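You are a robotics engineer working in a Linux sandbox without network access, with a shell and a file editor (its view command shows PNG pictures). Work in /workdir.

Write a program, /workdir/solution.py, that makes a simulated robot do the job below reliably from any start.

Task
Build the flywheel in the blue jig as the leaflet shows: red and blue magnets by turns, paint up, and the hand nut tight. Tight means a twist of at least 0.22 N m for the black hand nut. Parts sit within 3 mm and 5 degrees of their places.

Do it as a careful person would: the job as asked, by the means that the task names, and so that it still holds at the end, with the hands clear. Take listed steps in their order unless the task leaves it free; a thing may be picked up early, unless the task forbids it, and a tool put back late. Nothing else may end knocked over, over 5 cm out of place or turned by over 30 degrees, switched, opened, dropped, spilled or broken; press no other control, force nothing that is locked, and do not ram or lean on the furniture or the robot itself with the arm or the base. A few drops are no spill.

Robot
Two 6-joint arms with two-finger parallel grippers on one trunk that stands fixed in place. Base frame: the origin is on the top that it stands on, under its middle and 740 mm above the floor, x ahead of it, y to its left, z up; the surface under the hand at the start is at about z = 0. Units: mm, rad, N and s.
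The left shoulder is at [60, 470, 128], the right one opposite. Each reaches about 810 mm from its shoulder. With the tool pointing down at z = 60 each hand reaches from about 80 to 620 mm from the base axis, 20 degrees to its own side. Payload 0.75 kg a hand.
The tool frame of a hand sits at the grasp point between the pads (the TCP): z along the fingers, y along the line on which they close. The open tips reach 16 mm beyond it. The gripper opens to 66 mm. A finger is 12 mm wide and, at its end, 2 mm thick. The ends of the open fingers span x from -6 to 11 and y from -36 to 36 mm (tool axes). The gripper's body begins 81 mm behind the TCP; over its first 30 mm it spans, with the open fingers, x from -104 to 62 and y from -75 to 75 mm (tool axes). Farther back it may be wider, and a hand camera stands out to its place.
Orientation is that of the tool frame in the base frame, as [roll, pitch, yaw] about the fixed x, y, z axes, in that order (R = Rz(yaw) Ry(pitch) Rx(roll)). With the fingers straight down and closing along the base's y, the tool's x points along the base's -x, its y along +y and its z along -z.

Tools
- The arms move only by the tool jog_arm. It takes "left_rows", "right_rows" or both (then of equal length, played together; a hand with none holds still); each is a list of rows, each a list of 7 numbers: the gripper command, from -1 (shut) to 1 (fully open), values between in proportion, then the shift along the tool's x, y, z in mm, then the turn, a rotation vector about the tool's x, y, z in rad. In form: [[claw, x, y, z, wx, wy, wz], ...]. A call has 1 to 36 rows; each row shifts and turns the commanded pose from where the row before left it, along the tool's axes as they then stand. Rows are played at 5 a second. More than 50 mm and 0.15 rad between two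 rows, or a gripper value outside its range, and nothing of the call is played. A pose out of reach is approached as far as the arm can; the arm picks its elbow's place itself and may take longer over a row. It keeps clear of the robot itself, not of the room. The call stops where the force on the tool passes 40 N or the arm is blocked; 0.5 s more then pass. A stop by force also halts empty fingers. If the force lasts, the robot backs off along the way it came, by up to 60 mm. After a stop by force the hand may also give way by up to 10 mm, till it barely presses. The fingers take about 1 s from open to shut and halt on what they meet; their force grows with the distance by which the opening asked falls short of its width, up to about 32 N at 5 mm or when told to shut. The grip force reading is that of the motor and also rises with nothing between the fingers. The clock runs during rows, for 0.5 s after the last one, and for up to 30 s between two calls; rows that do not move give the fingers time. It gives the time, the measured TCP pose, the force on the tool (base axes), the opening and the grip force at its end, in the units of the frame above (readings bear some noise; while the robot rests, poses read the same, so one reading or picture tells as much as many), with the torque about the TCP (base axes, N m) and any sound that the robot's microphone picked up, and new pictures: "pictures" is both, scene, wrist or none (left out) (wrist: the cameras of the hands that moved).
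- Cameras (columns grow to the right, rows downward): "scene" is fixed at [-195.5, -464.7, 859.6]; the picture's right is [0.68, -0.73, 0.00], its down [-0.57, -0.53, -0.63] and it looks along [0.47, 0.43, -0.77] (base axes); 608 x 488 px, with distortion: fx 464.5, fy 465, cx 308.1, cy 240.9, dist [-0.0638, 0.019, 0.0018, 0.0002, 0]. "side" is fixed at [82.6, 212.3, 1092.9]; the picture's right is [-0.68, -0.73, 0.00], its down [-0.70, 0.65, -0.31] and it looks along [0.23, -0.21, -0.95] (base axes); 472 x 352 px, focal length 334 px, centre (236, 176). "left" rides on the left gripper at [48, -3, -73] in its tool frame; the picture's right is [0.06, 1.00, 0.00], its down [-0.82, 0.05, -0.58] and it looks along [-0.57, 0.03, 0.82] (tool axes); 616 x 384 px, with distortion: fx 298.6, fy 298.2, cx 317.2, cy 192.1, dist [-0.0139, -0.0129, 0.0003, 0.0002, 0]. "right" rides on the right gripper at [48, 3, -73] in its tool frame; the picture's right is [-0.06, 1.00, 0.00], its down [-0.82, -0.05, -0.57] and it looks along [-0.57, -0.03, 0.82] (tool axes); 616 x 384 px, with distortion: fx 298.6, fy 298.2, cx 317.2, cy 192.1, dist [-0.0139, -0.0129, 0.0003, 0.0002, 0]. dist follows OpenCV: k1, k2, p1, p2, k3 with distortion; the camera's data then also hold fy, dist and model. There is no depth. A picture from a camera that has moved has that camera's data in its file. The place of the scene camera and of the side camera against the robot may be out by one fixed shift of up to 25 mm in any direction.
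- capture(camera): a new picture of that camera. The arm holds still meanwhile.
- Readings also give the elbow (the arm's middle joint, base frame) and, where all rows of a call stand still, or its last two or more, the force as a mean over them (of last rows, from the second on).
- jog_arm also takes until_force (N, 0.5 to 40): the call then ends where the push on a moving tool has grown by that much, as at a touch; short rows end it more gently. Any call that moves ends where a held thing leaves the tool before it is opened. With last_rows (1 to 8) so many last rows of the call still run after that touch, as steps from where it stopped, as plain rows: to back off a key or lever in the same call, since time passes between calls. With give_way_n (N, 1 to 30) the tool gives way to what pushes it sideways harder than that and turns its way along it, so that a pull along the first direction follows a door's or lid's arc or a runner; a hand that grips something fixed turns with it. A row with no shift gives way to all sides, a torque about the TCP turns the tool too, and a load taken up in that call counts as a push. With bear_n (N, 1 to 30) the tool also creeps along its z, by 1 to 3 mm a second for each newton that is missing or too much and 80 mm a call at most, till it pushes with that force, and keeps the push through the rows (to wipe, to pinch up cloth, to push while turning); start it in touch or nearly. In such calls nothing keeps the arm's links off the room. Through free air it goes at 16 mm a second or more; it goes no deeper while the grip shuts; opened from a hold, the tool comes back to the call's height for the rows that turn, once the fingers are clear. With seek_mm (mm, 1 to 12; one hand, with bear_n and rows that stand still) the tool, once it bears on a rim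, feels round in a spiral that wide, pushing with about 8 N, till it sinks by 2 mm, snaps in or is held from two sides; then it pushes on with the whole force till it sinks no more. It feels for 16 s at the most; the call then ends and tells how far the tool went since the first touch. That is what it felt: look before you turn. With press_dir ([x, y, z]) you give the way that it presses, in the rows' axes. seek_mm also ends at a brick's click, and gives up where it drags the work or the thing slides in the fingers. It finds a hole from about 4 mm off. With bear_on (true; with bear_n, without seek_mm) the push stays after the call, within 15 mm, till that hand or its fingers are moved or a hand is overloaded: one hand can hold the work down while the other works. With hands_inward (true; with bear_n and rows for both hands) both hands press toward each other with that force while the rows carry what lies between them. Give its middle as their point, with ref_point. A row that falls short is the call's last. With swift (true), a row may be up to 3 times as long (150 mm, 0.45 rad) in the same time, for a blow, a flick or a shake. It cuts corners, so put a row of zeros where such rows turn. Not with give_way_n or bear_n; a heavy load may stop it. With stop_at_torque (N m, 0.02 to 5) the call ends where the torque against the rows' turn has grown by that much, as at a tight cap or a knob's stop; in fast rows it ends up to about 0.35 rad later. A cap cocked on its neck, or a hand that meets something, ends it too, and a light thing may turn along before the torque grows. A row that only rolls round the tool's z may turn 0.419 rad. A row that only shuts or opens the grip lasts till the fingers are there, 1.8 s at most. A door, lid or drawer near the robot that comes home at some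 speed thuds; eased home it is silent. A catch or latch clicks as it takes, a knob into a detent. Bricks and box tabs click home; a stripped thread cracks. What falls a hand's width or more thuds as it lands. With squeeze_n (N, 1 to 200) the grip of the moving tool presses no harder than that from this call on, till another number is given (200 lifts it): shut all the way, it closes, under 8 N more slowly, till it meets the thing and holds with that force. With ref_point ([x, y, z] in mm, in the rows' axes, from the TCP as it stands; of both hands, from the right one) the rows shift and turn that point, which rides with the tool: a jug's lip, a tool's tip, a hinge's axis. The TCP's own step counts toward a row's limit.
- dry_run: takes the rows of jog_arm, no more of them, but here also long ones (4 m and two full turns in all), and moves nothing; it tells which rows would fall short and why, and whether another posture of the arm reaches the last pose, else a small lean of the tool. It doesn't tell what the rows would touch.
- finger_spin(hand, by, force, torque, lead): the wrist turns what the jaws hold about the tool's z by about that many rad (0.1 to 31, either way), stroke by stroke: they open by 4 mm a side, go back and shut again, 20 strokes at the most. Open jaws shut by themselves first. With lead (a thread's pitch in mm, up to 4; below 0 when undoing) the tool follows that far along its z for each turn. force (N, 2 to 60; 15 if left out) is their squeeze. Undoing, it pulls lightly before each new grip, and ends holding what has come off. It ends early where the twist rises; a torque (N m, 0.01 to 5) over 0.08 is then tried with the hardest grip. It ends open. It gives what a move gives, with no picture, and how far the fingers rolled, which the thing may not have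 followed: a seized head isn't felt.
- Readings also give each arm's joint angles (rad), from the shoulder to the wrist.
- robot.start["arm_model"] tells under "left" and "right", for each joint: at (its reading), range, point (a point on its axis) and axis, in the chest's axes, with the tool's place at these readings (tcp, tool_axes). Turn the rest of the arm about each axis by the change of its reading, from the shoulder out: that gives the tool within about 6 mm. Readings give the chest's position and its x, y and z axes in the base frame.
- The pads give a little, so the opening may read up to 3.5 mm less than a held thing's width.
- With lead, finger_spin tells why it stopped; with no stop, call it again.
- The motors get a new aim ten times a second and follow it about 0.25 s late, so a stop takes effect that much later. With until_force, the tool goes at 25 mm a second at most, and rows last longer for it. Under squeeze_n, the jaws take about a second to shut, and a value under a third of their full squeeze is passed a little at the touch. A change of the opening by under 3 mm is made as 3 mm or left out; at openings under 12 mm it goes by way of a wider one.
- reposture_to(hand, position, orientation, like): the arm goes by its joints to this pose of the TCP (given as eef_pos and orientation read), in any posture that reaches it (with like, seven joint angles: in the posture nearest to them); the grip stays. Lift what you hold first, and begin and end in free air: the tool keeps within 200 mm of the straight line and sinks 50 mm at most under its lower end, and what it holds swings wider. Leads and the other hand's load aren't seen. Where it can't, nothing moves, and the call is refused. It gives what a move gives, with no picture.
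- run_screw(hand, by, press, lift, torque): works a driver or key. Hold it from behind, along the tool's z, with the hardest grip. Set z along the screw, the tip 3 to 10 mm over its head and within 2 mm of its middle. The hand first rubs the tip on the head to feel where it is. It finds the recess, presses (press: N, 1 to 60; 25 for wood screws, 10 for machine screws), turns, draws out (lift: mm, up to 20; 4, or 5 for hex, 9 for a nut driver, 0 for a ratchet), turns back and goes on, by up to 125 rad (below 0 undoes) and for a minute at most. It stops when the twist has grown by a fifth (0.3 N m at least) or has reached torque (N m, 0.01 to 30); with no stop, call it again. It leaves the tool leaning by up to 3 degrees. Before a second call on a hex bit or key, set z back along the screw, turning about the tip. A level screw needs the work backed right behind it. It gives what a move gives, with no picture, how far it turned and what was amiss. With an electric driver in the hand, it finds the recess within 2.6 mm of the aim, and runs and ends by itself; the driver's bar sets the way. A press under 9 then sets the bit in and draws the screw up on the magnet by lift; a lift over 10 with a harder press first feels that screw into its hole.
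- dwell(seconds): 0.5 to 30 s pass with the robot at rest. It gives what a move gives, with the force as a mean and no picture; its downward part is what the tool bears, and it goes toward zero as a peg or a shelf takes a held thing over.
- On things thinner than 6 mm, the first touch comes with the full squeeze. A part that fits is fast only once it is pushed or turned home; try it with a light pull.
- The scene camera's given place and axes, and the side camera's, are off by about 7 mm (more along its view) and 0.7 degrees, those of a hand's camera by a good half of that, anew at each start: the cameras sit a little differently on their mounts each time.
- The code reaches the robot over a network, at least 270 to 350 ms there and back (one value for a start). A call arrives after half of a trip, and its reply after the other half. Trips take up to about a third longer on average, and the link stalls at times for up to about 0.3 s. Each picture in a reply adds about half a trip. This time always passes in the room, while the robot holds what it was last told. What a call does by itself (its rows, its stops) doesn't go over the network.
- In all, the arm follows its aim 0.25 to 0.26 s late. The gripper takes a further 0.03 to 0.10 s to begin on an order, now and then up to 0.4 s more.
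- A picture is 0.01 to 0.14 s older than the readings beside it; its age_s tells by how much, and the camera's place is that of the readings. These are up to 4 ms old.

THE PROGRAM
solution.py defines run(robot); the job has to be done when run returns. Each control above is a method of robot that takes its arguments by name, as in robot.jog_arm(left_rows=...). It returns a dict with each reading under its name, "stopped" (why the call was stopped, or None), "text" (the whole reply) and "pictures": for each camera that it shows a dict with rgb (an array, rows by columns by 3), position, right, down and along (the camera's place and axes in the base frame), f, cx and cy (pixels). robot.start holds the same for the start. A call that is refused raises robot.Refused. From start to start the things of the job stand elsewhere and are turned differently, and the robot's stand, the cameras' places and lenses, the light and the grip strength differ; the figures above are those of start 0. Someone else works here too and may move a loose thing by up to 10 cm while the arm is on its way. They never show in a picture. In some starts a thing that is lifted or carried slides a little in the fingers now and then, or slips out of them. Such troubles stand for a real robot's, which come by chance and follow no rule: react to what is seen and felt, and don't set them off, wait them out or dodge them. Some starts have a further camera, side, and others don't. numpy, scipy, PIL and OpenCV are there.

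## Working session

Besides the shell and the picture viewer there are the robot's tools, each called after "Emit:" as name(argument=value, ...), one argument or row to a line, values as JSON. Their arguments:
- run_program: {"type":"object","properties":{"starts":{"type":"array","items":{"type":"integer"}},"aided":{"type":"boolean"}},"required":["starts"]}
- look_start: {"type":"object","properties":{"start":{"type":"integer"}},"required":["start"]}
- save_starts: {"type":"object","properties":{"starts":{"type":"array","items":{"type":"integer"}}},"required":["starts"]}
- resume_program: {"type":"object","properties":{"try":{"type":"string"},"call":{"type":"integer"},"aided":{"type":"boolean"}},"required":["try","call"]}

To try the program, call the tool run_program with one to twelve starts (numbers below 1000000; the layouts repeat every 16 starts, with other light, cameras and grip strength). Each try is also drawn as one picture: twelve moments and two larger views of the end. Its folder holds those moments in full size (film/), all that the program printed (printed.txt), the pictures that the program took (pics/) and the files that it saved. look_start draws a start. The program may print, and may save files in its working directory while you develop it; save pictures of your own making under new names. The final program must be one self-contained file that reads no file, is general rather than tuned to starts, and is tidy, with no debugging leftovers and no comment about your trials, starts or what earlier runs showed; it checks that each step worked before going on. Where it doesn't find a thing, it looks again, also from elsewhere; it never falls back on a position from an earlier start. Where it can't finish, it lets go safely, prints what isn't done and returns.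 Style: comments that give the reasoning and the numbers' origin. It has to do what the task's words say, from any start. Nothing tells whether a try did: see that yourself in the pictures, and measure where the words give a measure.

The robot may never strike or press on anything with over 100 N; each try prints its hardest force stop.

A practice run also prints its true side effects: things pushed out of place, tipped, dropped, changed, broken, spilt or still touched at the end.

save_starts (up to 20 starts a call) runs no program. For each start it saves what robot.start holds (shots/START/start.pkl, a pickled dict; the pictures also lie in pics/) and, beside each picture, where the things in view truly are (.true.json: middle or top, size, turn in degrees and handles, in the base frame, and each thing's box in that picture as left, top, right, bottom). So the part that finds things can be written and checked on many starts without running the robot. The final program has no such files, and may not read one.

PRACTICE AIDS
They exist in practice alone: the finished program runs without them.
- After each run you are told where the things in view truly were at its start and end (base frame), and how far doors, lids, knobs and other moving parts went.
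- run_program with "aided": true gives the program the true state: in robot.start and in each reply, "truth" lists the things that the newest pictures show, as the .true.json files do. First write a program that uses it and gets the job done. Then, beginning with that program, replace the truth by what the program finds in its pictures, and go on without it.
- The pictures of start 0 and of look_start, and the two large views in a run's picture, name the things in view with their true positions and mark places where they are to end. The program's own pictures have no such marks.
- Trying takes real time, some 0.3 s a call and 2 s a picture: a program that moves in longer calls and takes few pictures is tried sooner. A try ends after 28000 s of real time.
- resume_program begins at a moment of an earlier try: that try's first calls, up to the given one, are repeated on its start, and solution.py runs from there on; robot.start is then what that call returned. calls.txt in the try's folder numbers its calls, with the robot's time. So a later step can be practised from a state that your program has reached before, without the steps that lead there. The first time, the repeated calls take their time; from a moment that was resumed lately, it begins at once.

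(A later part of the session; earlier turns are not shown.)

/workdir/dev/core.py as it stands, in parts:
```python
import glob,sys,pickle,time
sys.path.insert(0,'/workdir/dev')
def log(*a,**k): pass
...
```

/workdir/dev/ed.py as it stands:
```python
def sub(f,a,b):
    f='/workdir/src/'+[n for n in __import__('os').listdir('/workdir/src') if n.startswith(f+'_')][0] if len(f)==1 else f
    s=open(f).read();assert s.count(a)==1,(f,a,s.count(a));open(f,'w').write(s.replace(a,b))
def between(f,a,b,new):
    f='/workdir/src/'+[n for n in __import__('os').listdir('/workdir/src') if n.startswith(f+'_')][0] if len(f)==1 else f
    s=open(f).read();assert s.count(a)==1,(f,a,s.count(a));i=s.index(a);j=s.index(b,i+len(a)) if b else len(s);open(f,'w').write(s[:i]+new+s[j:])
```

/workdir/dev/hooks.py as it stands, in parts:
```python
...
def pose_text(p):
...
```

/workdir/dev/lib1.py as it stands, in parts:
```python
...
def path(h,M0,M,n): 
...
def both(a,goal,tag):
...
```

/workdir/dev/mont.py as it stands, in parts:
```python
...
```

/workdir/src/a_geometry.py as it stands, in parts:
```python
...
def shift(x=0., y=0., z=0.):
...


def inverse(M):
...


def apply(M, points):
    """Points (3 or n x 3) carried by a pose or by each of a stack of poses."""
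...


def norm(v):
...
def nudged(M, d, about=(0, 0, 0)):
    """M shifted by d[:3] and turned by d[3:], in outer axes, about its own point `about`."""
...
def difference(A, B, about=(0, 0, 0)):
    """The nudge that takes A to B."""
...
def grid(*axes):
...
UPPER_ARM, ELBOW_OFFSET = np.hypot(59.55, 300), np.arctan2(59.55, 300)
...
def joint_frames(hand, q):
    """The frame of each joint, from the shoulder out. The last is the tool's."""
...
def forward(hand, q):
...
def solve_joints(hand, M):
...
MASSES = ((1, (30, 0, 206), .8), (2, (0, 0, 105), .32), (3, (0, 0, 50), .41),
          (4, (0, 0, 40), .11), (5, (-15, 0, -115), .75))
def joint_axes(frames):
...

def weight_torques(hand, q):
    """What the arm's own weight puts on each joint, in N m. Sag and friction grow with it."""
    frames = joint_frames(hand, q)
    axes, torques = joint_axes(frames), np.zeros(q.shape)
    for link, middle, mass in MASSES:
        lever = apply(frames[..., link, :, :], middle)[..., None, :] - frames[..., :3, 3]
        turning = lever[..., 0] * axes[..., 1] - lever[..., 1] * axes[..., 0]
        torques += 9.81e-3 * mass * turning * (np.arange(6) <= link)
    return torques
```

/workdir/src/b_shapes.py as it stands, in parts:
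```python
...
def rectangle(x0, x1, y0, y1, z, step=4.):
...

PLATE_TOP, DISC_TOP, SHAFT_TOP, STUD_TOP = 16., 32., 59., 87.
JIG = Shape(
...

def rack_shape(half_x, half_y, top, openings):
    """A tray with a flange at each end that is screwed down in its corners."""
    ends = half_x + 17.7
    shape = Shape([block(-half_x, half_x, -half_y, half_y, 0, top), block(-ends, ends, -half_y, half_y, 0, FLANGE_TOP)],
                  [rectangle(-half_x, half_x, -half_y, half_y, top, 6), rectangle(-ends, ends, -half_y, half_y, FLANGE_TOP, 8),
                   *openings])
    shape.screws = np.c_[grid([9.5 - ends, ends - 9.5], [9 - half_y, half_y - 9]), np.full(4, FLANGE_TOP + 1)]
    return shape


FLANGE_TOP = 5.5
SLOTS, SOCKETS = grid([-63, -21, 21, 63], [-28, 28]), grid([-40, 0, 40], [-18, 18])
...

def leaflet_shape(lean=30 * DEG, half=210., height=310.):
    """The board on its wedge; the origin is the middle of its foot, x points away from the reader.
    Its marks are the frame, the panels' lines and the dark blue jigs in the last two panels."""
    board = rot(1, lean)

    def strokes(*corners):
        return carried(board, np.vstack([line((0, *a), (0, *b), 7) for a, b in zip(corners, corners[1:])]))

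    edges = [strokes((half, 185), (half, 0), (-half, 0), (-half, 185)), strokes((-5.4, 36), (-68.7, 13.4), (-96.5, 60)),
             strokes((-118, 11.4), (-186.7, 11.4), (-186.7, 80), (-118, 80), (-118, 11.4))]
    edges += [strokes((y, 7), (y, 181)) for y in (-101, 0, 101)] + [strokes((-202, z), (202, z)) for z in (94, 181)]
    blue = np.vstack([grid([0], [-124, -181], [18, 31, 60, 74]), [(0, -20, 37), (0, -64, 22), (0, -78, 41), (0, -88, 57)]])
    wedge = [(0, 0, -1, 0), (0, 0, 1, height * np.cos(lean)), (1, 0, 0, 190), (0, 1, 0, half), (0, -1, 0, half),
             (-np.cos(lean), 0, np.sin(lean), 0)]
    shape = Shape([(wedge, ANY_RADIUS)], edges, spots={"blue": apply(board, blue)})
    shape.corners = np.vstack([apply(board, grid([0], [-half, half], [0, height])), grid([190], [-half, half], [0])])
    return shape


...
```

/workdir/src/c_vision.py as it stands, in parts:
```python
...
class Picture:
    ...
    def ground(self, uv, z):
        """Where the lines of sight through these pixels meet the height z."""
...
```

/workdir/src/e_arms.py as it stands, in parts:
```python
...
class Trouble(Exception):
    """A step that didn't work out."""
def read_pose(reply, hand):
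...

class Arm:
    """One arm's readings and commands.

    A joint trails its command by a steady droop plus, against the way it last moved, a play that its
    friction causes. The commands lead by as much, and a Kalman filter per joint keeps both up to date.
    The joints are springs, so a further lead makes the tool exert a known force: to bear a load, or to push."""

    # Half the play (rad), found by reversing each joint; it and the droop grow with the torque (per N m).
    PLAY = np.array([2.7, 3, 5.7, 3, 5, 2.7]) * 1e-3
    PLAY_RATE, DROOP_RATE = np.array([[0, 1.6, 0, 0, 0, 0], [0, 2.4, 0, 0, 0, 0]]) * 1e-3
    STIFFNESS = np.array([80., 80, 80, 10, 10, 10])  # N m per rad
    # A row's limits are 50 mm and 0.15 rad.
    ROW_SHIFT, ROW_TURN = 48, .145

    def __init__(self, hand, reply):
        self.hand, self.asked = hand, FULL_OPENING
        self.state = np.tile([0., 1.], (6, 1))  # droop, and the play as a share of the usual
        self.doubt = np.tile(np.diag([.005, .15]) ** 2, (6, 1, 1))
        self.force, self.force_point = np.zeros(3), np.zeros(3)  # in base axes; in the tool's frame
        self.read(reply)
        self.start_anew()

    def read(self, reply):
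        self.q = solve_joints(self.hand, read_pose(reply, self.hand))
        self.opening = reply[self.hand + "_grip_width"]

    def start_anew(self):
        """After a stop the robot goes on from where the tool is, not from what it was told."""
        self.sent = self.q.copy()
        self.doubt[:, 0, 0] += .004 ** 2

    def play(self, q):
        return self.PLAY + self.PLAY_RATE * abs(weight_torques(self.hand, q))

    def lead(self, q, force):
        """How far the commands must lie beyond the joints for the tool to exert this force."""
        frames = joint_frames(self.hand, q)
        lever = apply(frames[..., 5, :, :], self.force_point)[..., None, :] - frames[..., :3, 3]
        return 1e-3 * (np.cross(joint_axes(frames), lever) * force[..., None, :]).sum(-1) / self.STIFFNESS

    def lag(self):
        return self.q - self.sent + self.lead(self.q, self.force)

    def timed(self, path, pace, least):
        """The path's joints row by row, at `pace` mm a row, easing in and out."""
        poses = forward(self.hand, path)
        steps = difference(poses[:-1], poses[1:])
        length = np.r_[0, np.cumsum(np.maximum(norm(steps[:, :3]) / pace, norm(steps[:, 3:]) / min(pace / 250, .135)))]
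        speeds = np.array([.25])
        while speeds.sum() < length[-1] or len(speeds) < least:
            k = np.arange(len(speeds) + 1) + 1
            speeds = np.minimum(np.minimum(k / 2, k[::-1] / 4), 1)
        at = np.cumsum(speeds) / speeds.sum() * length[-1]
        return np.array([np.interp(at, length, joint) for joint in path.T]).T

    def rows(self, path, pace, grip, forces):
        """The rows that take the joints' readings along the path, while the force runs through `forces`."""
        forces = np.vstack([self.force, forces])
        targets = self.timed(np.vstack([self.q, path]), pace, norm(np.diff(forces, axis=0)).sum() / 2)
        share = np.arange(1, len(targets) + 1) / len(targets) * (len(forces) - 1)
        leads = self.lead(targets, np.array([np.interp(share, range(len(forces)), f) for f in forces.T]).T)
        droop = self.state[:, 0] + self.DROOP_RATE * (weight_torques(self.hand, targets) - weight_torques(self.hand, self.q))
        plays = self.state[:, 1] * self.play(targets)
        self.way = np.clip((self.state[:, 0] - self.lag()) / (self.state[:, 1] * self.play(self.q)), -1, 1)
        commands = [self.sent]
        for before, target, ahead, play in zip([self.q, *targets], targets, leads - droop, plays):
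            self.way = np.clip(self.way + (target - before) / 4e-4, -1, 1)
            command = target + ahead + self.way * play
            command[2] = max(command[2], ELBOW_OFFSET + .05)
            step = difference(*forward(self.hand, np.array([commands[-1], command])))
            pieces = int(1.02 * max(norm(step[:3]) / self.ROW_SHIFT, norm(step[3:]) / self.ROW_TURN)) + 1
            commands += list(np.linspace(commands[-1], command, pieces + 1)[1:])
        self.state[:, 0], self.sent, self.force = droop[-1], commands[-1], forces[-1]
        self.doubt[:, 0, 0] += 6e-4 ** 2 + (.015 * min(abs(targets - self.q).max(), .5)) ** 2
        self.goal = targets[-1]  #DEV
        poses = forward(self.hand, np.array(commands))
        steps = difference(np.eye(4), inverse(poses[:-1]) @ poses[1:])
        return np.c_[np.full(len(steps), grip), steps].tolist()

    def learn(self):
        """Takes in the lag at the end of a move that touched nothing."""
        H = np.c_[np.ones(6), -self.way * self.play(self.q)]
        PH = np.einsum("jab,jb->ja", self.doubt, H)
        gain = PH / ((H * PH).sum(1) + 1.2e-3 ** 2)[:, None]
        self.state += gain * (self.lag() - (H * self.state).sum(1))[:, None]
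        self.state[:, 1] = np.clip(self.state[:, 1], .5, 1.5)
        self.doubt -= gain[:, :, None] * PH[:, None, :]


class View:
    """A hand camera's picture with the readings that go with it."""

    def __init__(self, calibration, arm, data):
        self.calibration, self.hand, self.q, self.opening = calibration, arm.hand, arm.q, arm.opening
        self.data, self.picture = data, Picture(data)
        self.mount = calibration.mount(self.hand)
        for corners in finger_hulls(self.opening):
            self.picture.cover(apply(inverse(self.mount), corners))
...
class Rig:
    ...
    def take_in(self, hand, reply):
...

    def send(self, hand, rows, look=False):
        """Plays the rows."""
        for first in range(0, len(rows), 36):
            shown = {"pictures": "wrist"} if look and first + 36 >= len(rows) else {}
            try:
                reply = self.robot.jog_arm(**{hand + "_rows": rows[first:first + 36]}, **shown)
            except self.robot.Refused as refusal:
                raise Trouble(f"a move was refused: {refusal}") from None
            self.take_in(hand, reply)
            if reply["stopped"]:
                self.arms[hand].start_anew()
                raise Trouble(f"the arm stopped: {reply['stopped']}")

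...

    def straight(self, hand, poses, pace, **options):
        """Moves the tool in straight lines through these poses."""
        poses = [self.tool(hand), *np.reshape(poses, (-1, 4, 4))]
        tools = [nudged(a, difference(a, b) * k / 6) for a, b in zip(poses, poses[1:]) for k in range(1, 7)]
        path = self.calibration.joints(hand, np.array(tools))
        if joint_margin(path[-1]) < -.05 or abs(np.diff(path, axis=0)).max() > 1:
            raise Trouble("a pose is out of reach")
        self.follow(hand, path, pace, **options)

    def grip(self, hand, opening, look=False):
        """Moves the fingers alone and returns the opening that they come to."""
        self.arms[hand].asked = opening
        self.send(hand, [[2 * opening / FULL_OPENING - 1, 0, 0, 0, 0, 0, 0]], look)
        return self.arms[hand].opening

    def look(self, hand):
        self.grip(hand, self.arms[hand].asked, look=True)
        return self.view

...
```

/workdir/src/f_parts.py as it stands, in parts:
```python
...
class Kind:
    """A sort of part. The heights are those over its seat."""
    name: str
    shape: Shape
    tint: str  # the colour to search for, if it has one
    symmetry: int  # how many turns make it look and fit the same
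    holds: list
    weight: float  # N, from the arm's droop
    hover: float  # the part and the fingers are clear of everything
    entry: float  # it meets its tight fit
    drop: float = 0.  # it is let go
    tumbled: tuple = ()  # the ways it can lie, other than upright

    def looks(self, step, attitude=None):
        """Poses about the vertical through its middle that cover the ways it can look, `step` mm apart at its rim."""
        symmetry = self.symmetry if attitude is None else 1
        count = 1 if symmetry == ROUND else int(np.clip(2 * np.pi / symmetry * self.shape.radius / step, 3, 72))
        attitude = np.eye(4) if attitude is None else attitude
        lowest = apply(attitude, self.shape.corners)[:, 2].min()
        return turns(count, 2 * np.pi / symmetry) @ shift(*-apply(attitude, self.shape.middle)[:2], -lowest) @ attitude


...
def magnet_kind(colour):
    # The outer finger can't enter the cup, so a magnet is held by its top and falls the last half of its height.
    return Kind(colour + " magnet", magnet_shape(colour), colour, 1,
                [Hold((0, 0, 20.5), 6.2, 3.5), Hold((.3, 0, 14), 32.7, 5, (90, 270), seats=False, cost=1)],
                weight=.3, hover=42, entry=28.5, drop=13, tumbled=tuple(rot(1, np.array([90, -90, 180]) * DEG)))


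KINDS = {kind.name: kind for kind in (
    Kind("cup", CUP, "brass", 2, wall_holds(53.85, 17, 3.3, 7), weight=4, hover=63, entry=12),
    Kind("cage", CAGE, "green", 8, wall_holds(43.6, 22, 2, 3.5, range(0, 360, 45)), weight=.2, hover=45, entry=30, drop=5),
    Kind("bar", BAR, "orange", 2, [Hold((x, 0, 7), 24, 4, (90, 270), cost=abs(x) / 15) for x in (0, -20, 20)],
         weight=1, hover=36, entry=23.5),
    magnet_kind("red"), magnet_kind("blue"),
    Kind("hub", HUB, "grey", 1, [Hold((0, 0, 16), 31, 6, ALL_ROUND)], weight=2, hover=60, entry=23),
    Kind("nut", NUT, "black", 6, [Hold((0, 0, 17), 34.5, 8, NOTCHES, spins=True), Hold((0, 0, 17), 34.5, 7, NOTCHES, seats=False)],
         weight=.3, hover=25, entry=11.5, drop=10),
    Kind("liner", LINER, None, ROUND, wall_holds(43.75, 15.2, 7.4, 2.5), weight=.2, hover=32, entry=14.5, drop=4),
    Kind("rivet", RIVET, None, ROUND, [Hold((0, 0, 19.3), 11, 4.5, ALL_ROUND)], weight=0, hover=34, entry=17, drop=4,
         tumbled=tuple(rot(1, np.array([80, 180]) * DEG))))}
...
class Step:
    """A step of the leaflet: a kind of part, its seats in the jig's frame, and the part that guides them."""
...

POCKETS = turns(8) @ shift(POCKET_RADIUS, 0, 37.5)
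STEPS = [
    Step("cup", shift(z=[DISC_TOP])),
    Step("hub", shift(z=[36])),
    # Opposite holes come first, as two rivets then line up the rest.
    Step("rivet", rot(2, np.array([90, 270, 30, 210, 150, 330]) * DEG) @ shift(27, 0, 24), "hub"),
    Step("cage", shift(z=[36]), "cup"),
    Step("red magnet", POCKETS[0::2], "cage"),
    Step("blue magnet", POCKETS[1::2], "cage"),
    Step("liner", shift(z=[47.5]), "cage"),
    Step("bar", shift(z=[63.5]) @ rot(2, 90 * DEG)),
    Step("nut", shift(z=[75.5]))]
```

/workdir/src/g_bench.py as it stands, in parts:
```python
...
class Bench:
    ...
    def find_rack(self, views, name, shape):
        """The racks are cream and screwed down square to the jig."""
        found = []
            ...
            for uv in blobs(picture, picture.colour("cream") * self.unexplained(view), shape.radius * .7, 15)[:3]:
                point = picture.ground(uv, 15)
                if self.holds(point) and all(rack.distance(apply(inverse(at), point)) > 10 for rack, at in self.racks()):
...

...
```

View /workdir/start0/pics/000_scene.png

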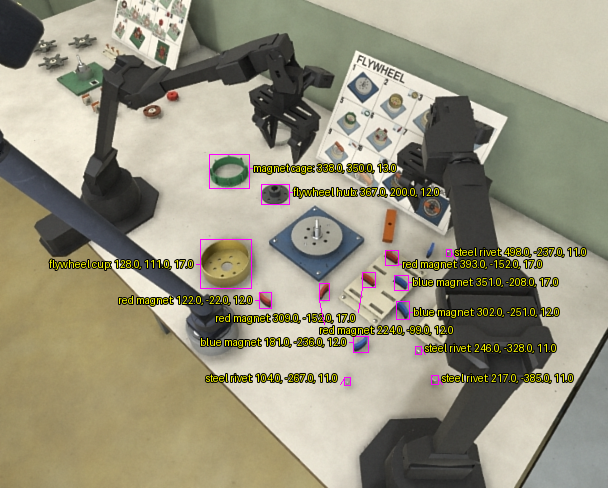

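```bash
cd /workdir/dev; cat > /tmp/e1.py <<'EOF'
import sys; sys.path.insert(0,'/workdir/dev')
from ed import *
# heights
sub('b',"PLATE_TOP, DISC_TOP, SHAFT_TOP, STUD_TOP = 16., 32., 59., 87.","PLATE_TOP, DISC_TOP, SHAFT_TOP, STUD_TOP = 14., 30., 57., 85.")
sub('b','def rack_shape(half_x, half_y, top, openings):','def rack_shape(half_x, half_y, openings):')
sub('b',"    ends = half_x + 17.7\n","    ends, top = half_x + 17.7, RACK_TOP\n")
between('b',"FLANGE_TOP = 5.5","\n\ndef leaflet_shape",'''RACK_TOP, FLANGE_TOP = 14., 5.
SLOTS, SOCKETS = grid([-63, -21, 21, 63], [-28, 28]), grid([-40, 0, 40], [-18, 18])
MAGNET_RACK = rack_shape(75, 52, [rectangle(x - 4.5, x + 4.5, y - 17.1, y + 17.1, RACK_TOP, 5) for x, y in SLOTS])
RIVET_RACK = rack_shape(52.1, 30, [arc(3.2, RACK_TOP, x, y, step=1.8) for x, y in SOCKETS])
''')
sub('g',"point = picture.ground(uv, 15)","point = picture.ground(uv, RACK_TOP)")
# torques
between('a',"def weight_torques(hand, q):",None,'''def jacobian(hand, q):
    """The tool's nudge for a turn of each joint."""
    frames = joint_frames(hand, q)
    axes = joint_axes(frames)
    return np.c_[np.cross(axes, frames[5, :3, 3] - frames[:, :3, 3]), axes].T


def weight_torques(hand, q, masses=MASSES):
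    """What the arm's own weight, or a load, puts on each joint, in N m. Sag and friction grow with it."""
    frames = joint_frames(hand, q)
    axes, torques = joint_axes(frames), np.zeros(q.shape)
    for link, middle, mass in masses:
        lever = apply(frames[..., link, :, :], middle)[..., None, :] - frames[..., :3, 3]
        turning = lever[..., 0] * axes[..., 1] - lever[..., 1] * axes[..., 0]
        torques += 9.81e-3 * mass * turning * (np.arange(6) <= link)
    return torques
''')
between('e',"class Arm:","class View:",'''class Arm:
    """One arm's readings and commands.

    Each joint is a spring with friction. It sags under the weight on it, and it trails its command by a
    play against the way that it moves, so the commands lead by both. Rows are steps from a commanded pose
    that the robot doesn't tell; a Kalman filter keeps track of it by where the moves end."""

    # Fitted to several hundred moves with and without a load; in rad, or in rad per N m.
    PLAY, PLAY_RATE, DROOP, GIVE, SCATTER = 1e-3 * np.array([
        [2.4, 2.5, 0, 2.5, 4.5, 2.6],  # half the play ...
        [0, 1.4, 1.6, 0, 0, 0],  # ... and how it grows with the torque
        [0, 2.4, 1.8, 0, 0, 0],  # sag under the arm's own weight, which the robot mostly makes up for
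        [17, 4.3, 4, 25, 18, 80],  # sag under a load
        [.8, 1.5, 2.5, .8, 1.8, 1.2]])  # what is left unexplained after a slow move
    SMALLEST = 5e-4  # a joint that is this near its goal (rad) is better left alone
    # A row's limits are 50 mm and 0.15 rad.
    ROW_SHIFT, ROW_TURN = 48, .145

    def __init__(self, hand, reply):
        self.hand, self.asked, self.load = hand, FULL_OPENING, []
        self.read(reply)
        self.start_anew()

    def read(self, reply):
        self.q = solve_joints(self.hand, read_pose(reply, self.hand))
        self.opening = reply[self.hand + "_grip_width"]

    def yielding(self, q):
        """Each joint's sag and half its play."""
        own, load = weight_torques(self.hand, q), weight_torques(self.hand, q, self.load)
        return self.DROOP * own + self.GIVE * load, self.PLAY + self.PLAY_RATE * abs(own + load)

    def start_anew(self):
        """At the start and after a stop, all that is known is that each joint rests within its play."""
        sag, play = self.yielding(self.q)
        J = jacobian(self.hand, self.q) * (play + 2e-3)
        self.sent, self.doubt = forward(self.hand, self.q - sag), J @ J.T

    def timed(self, path, pace):
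        """The path's joints row by row, at `pace` mm a row, easing in and out."""
        poses = forward(self.hand, path)
        steps = difference(poses[:-1], poses[1:])
        length = np.r_[0, np.cumsum(np.maximum(norm(steps[:, :3]) / pace, norm(steps[:, 3:]) / min(pace / 250, .135)))]
        speeds = np.array([.25])
        while speeds.sum() < length[-1]:
            k = np.arange(len(speeds) + 1) + 1
            speeds = np.minimum(np.minimum(k / 2, k[::-1] / 4), 1)
        at = np.r_[0, np.cumsum(speeds)] / speeds.sum() * length[-1]
        return np.array([np.interp(at, length, joint) for joint in path.T]).T

    def steps(self, path, pace):
        """The rows' shifts and turns that take the joints' readings along the path. The first row only takes
        up the play. A joint that needn't move is held in the middle of its play, where it exerts no force."""
        targets = self.timed(np.vstack([self.q, path]), pace)
        away = abs(targets - self.q) > self.SMALLEST
        targets = np.where(away.any(0), targets, self.q)
        self.before, self.way = self.q, np.sign(targets - self.q)[away.argmax(0), range(6)]
        commands = [solve_joints(self.hand, self.sent)]
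        for before, target, sag, play in zip([self.q, *targets], targets, *self.yielding(targets)):
            self.way = np.clip(self.way + (target - before) / self.SMALLEST, -1, 1)
            command = target - sag + self.way * play
            command[2] = max(command[2], ELBOW_OFFSET + .05)
            step = difference(*forward(self.hand, np.array([commands[-1], command])))
            pieces = int(1.05 * max(norm(step[:3]) / self.ROW_SHIFT, norm(step[3:]) / self.ROW_TURN)) + 1
            commands += list(np.linspace(commands[-1], command, pieces + 1)[1:])
        poses = np.vstack([[self.sent], forward(self.hand, np.array(commands[1:]))])
        self.goal = targets[-1]  #DEV
        # A turn that the command is out by becomes a shift over the way, and the model errs anew in a new posture.
        lever, J = np.eye(6), jacobian(self.hand, targets[-1]) * self.SCATTER
        lever[:3, 3:] = np.cross(poses[-1, :3, 3] - poses[0, :3, 3], np.eye(3))
        self.doubt = lever @ self.doubt @ lever.T + J @ J.T * min(.1 + 2 * abs(targets - self.q).max(), 1)
        self.sent = poses[-1]
        return difference(np.eye(4), inverse(poses[:-1]) @ poses[1:])

    def learn(self, pace):
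        """Takes in where a move ended that touched nothing. Only a joint at the end of its play tells
        anything, and after a fast move it may have run on."""
        moved = self.q - self.before
        way = np.where(self.way == 0, np.sign(moved) * (abs(moved) > 2 * self.SMALLEST), self.way)
        sag, play = self.yielding(self.q)
        scatter = self.SCATTER * (1 + pace / 40) + .03 * (1 - abs(way))
        H = np.linalg.inv(jacobian(self.hand, self.q))
        gain = self.doubt @ H.T @ np.linalg.inv(H @ self.doubt @ H.T + np.diag(scatter ** 2))
        self.sent = nudged(self.sent, gain @ (self.q - sag + way * play - solve_joints(self.hand, self.sent)))
        self.doubt = self.doubt - gain @ H @ self.doubt


''')
between('e',"    def send(self, hand, rows, look=False):","    def straight(",'''    def rows(self, hand, steps):
        """These steps as rows, with the grip as last asked for."""
        grip = np.clip(2 * self.arms[hand].asked / FULL_OPENING - 1, -1, 1)
        return np.c_[np.full(len(steps), grip), steps].tolist()

    def send(self, hand, rows, look=False):
        """Plays the rows."""
        for first in range(0, len(rows), 36):
            shown = {"pictures": "wrist"} if look and first + 36 >= len(rows) else {}
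            try:
                reply = self.robot.jog_arm(**{hand + "_rows": rows[first:first + 36]}, **shown)
            except self.robot.Refused as refusal:
                self.arms[hand].start_anew()
                raise Trouble(f"a move was refused: {refusal}") from None
            self.take_in(hand, reply)
            if reply["stopped"]:
                self.arms[hand].start_anew()
                raise Trouble(f"the arm stopped: {reply['stopped']}")

    def follow(self, hand, path, pace, opening=None, look=False, touching=False):
        """Moves along a path of joint readings. `touching`: the hand or its load may meet something."""
        arm = self.arms[hand]
        arm.asked = arm.asked if opening is None else opening
        # The arm follows 0.25 s late and a picture is up to 0.14 s old, so give both a row to come to rest.
        rows = self.rows(hand, np.vstack([arm.steps(path, pace), np.zeros((look, 6))]))
        self.send(hand, rows, look)
        log("    move", len(rows), "miss", pose_text(difference(forward(hand, arm.goal), forward(hand, arm.q))), "dq", ((arm.q - arm.goal) * 1e3).round(1), "way", arm.way.round(1), "w", arm.opening, level=2)  #DEV
        if not touching:
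            arm.learn(pace)

'''.replace("np.zeros((look, 6))","np.zeros((int(look), 6))"))
between('e',"    def grip(self, hand, opening, look=False):","    def look(",'''    def grip(self, hand, opening, look=False, relax=False):
        """Moves the fingers alone and returns the opening that they come to. With `relax` the arm first
        stops bearing and pushing, so that it doesn't spring away when they open."""
        arm, rows = self.arms[hand], []
        if relax:
            arm.load = []
            rows = self.rows(hand, arm.steps(arm.q, 1))
        arm.asked = opening
        self.send(hand, rows + self.rows(hand, np.zeros((1, 6))), look)
        return arm.opening

''')
# parts
sub('f',"    weight: float  # N, from the arm's droop","    mass: float  # kg, from the arm's sag")
sub('f',"weight=.3, hover=42","mass=.03, hover=42")
sub('f',"weight=4, hover=63, entry=12","mass=.57, hover=66, entry=5")
sub('f',"weight=.2, hover=45","mass=.02, hover=45")
sub('f',"weight=1, hover=36","mass=.08, hover=36")
sub('f',"weight=2, hover=60","mass=.22, hover=60")
sub('f',"weight=.3, hover=25","mass=.03, hover=25")
sub('f',"weight=.2, hover=32","mass=.02, hover=32")
sub('f',"weight=0, hover=34","mass=.01, hover=34")
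sub('f',"shift(POCKET_RADIUS, 0, 37.5)","shift(POCKET_RADIUS, 0, DISC_TOP + 5.5)")
sub('f','Step("hub", shift(z=[36]))','Step("hub", shift(z=[DISC_TOP + 4]))')
sub('f','shift(27, 0, 24)','shift(27, 0, DISC_TOP - 8)')
sub('f','Step("cage", shift(z=[36])','Step("cage", shift(z=[DISC_TOP + 4])')
sub('f','shift(z=[47.5])','shift(z=[DISC_TOP + 15.5])')
sub('f','shift(z=[63.5])','shift(z=[DISC_TOP + 31.5])')
sub('f','shift(z=[75.5])','shift(z=[DISC_TOP + 43.5])')
EOF
python3 /tmp/e1.py; cat plantest.py; cat core.py; grep -h "stopped\|TROUBLE" ../runs/01*/out.txt | cut -c1-200 | sort | uniq -c | sort -rn | head
```

```text
from off import *
exec(open('hooks.py').read().split('def log')[0])
s=int(sys.argv[1]);d,rig,b,views=setup(s)
for kind in KINDS.values(): b.scan(views,kind,COUNT.get(kind.name,1))
rb=Fake();rb.start=d['start'];job=Builder(rb);job.rig=rig;job.bench=b;job.planner=Planner(rig.calibration,b)
t=time.time();L=job.planner.lookouts('right',170);print(len(L),'lookouts %.2f'%(time.time()-t))
for step in STEPS:
    free=list(range(len(step.seats)));kind=KINDS[step.name]
    for part in [p for p in b.loose if p.kind is kind]:
        t=time.time();nom,seats=job.seats_for(step,free)
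        try: plan,spot=job.choose(part,seats,sorted(SIDE,key=lambda hand:norm(SHOULDER[hand]-part.middle())))
        except Trouble as e: print(kind.name,e);continue
        t1=time.time();v=job.planner.view_pose(plan.hand,part.middle(),135+kind.shape.radius,part.pose@plan.grip,part);t2=time.time()
        b.loose.remove(part);goal=(b.jig()@shift(z=kind.hover)@seats[plan.goal] if spot is None else spot)@plan.grip
        path=job.planner.route(plan.hand,shift(z=28)@part.pose@plan.grip,goal,swept_points(plan.hold.width,Part(kind,inverse(plan.grip))))
        print(kind.name,pose_text(part.pose),plan.hand,'cost %.1f lean %.0f'%(plan.cost,180-tilt(part.pose@plan.grip)/DEG),plan.opening,plan.goal,'' if spot is None else pose_text(spot),'top %.0f'%forward(plan.hand,path)[:,2,3].max(),'t %.2f %.2f %.2f'%(t1-t,t2-t1,time.time()-t2))
        k=plan.goal if spot is None else 0
        b.seated.append(Part(kind,seats[k],seat=nom[k]));free.remove(free[k//kind.symmetry])
import glob,sys,pickle,time
sys.path.insert(0,'/workdir/dev')
def log(*a,**k): pass
def snap(*a,**k): pass
for _f in sorted(glob.glob('/workdir/src/[a-z]_*.py')): exec(compile(open(_f).read(),_f,'exec'))
from mont import mont
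np.set_printoptions(precision=2,suppress=True,linewidth=190)
RUNS={s:glob.glob(f'/workdir/runs/00[67]_start{s}/log.pkl')[0] for s in range(16)}
def load(run):
    d=pickle.load(open(RUNS[run] if isinstance(run,int) else glob.glob(f'/workdir/runs/{run}*/log.pkl')[0],'rb'))
    return d if isinstance(d,dict) else dict(log=d)
def overlay(items,scale=3,crop=True,pad=10,gamma=1):
    """items: (sighting, pose[, colour])"""
    pic=items[0][0].picture;im=cv2.resize((255*(pic.rgb[...,::-1]/255.)**gamma).astype(np.uint8),None,fx=scale,fy=scale,interpolation=cv2.INTER_CUBIC);U=[]
    for it in items:
        s,pose=it[:2];uv=s.drawn(pose,s.edges(pose))[0];U.append((uv+.5)*scale-.5)
        for u,ok in zip(U[-1],s.usable(uv)):
            if abs(u).max()<1e4 and ok: cv2.circle(im,(int(round(u[0])),int(round(u[1]))),1,it[2] if len(it)>2 else (0,0,255),-1)
    if crop and sum(map(len,U)):
        U=np.vstack(U);x0,y0=np.maximum(U.min(0)-pad*scale,0).astype(int);x1,y1=np.maximum(U.max(0)+pad*scale,0).astype(int)
        if im[y0:y1,x0:x1].size: im=im[y0:y1,x0:x1]
    return np.ascontiguousarray(im[::-1,::-1])
def tiles(ims,out='/tmp/m.png',cols=6,size=300,labels=None):
    mont([cv2.resize(i,None,fx=size/max(i.shape[:2]),fy=size/max(i.shape[:2]),interpolation=cv2.INTER_AREA) for i in ims],out,cols,1,labels=labels)
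def reading(r,hand):
    M=np.eye(4);M[:3,:3]=Rotation.from_euler('xyz',r[hand+'_orientation']).as_matrix();M[:3,3]=r[hand+'_eef_pos'];return M
def prepared(s):
    d=pickle.load(open(f'/tmp/prep{s}.pkl','rb'))
    for v in d['views']: v['p']=p=Picture(v['data']);p.pose=v['cam'];p.free=v['free']
    return d
      1 98 303 TROUBLE the arm stopped: stopped in row 3 (right hand): the force on the tool passed its limit at 40 N (the readings are from after the stop); the commanded pose is now the measured one
      1 86 270 TROUBLE the arm stopped: stopped in row 3 (right hand): the force on the tool passed its limit at 40 N (the readings are from after the stop); the commanded pose is now the measured one
      1 73 236 TROUBLE the arm stopped: stopped in row 3 (right hand): the force on the tool passed its limit at 40 N (the readings are from after the stop); the commanded pose is now the measured one
      1 65 210 TROUBLE the arm stopped: stopped in row 5 (right hand): the force on the tool passed its limit at 40 N (the readings are from after the stop); the commanded pose is now the measured one
      1 62 206 TROUBLE the arm stopped: stopped in row 1 (right hand): the force on the tool passed its limit at 40 N (the readings are from after the stop); the commanded pose is now the measured one
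      1 61 69  lag [   -6   807 -1400     4   784     9] q [-1389   837   768     4  1728 -1562] z 78.3 F [-3.2, 16.6, -8.2] [-0.01, 0.07, -0.03] stopped in row 3 (left hand): the force on the tool passed its
      1 61 68  lag [    7   740 -1321     1   766    -5] q [-1017   856   732     1  1738 -1575] z 77.8 F [-2.2, 5.2, -3.8] [-0.42, -0.16, 0.08] stopped in row 3 (left hand): the force on the tool passed its 
      1 60 68  lag [   -2   957 -1339     5   503     6] q [-1385   837   632     5  1794 -1564] z 116.6 F [-2.9, 15.3, -9.8] [0.05, -0.1, 0.02] stopped in row 3 (left hand): the force on the tool passed its 
      1 60 67  lag [    1   894 -1296     0   527     4] q [-1022   871   566     0  1831 -1567] z 117.5 F [-9.3, 15.5, -10.0] [0.09, 0.08, -0.05] stopped in row 3 (left hand): the force on the tool passed it
      1 60 202 TROUBLE the arm stopped: stopped in row 5 (right hand): the force on the tool passed its limit at 40 N (the readings are from after the stop); the commanded pose is now the measured one
```

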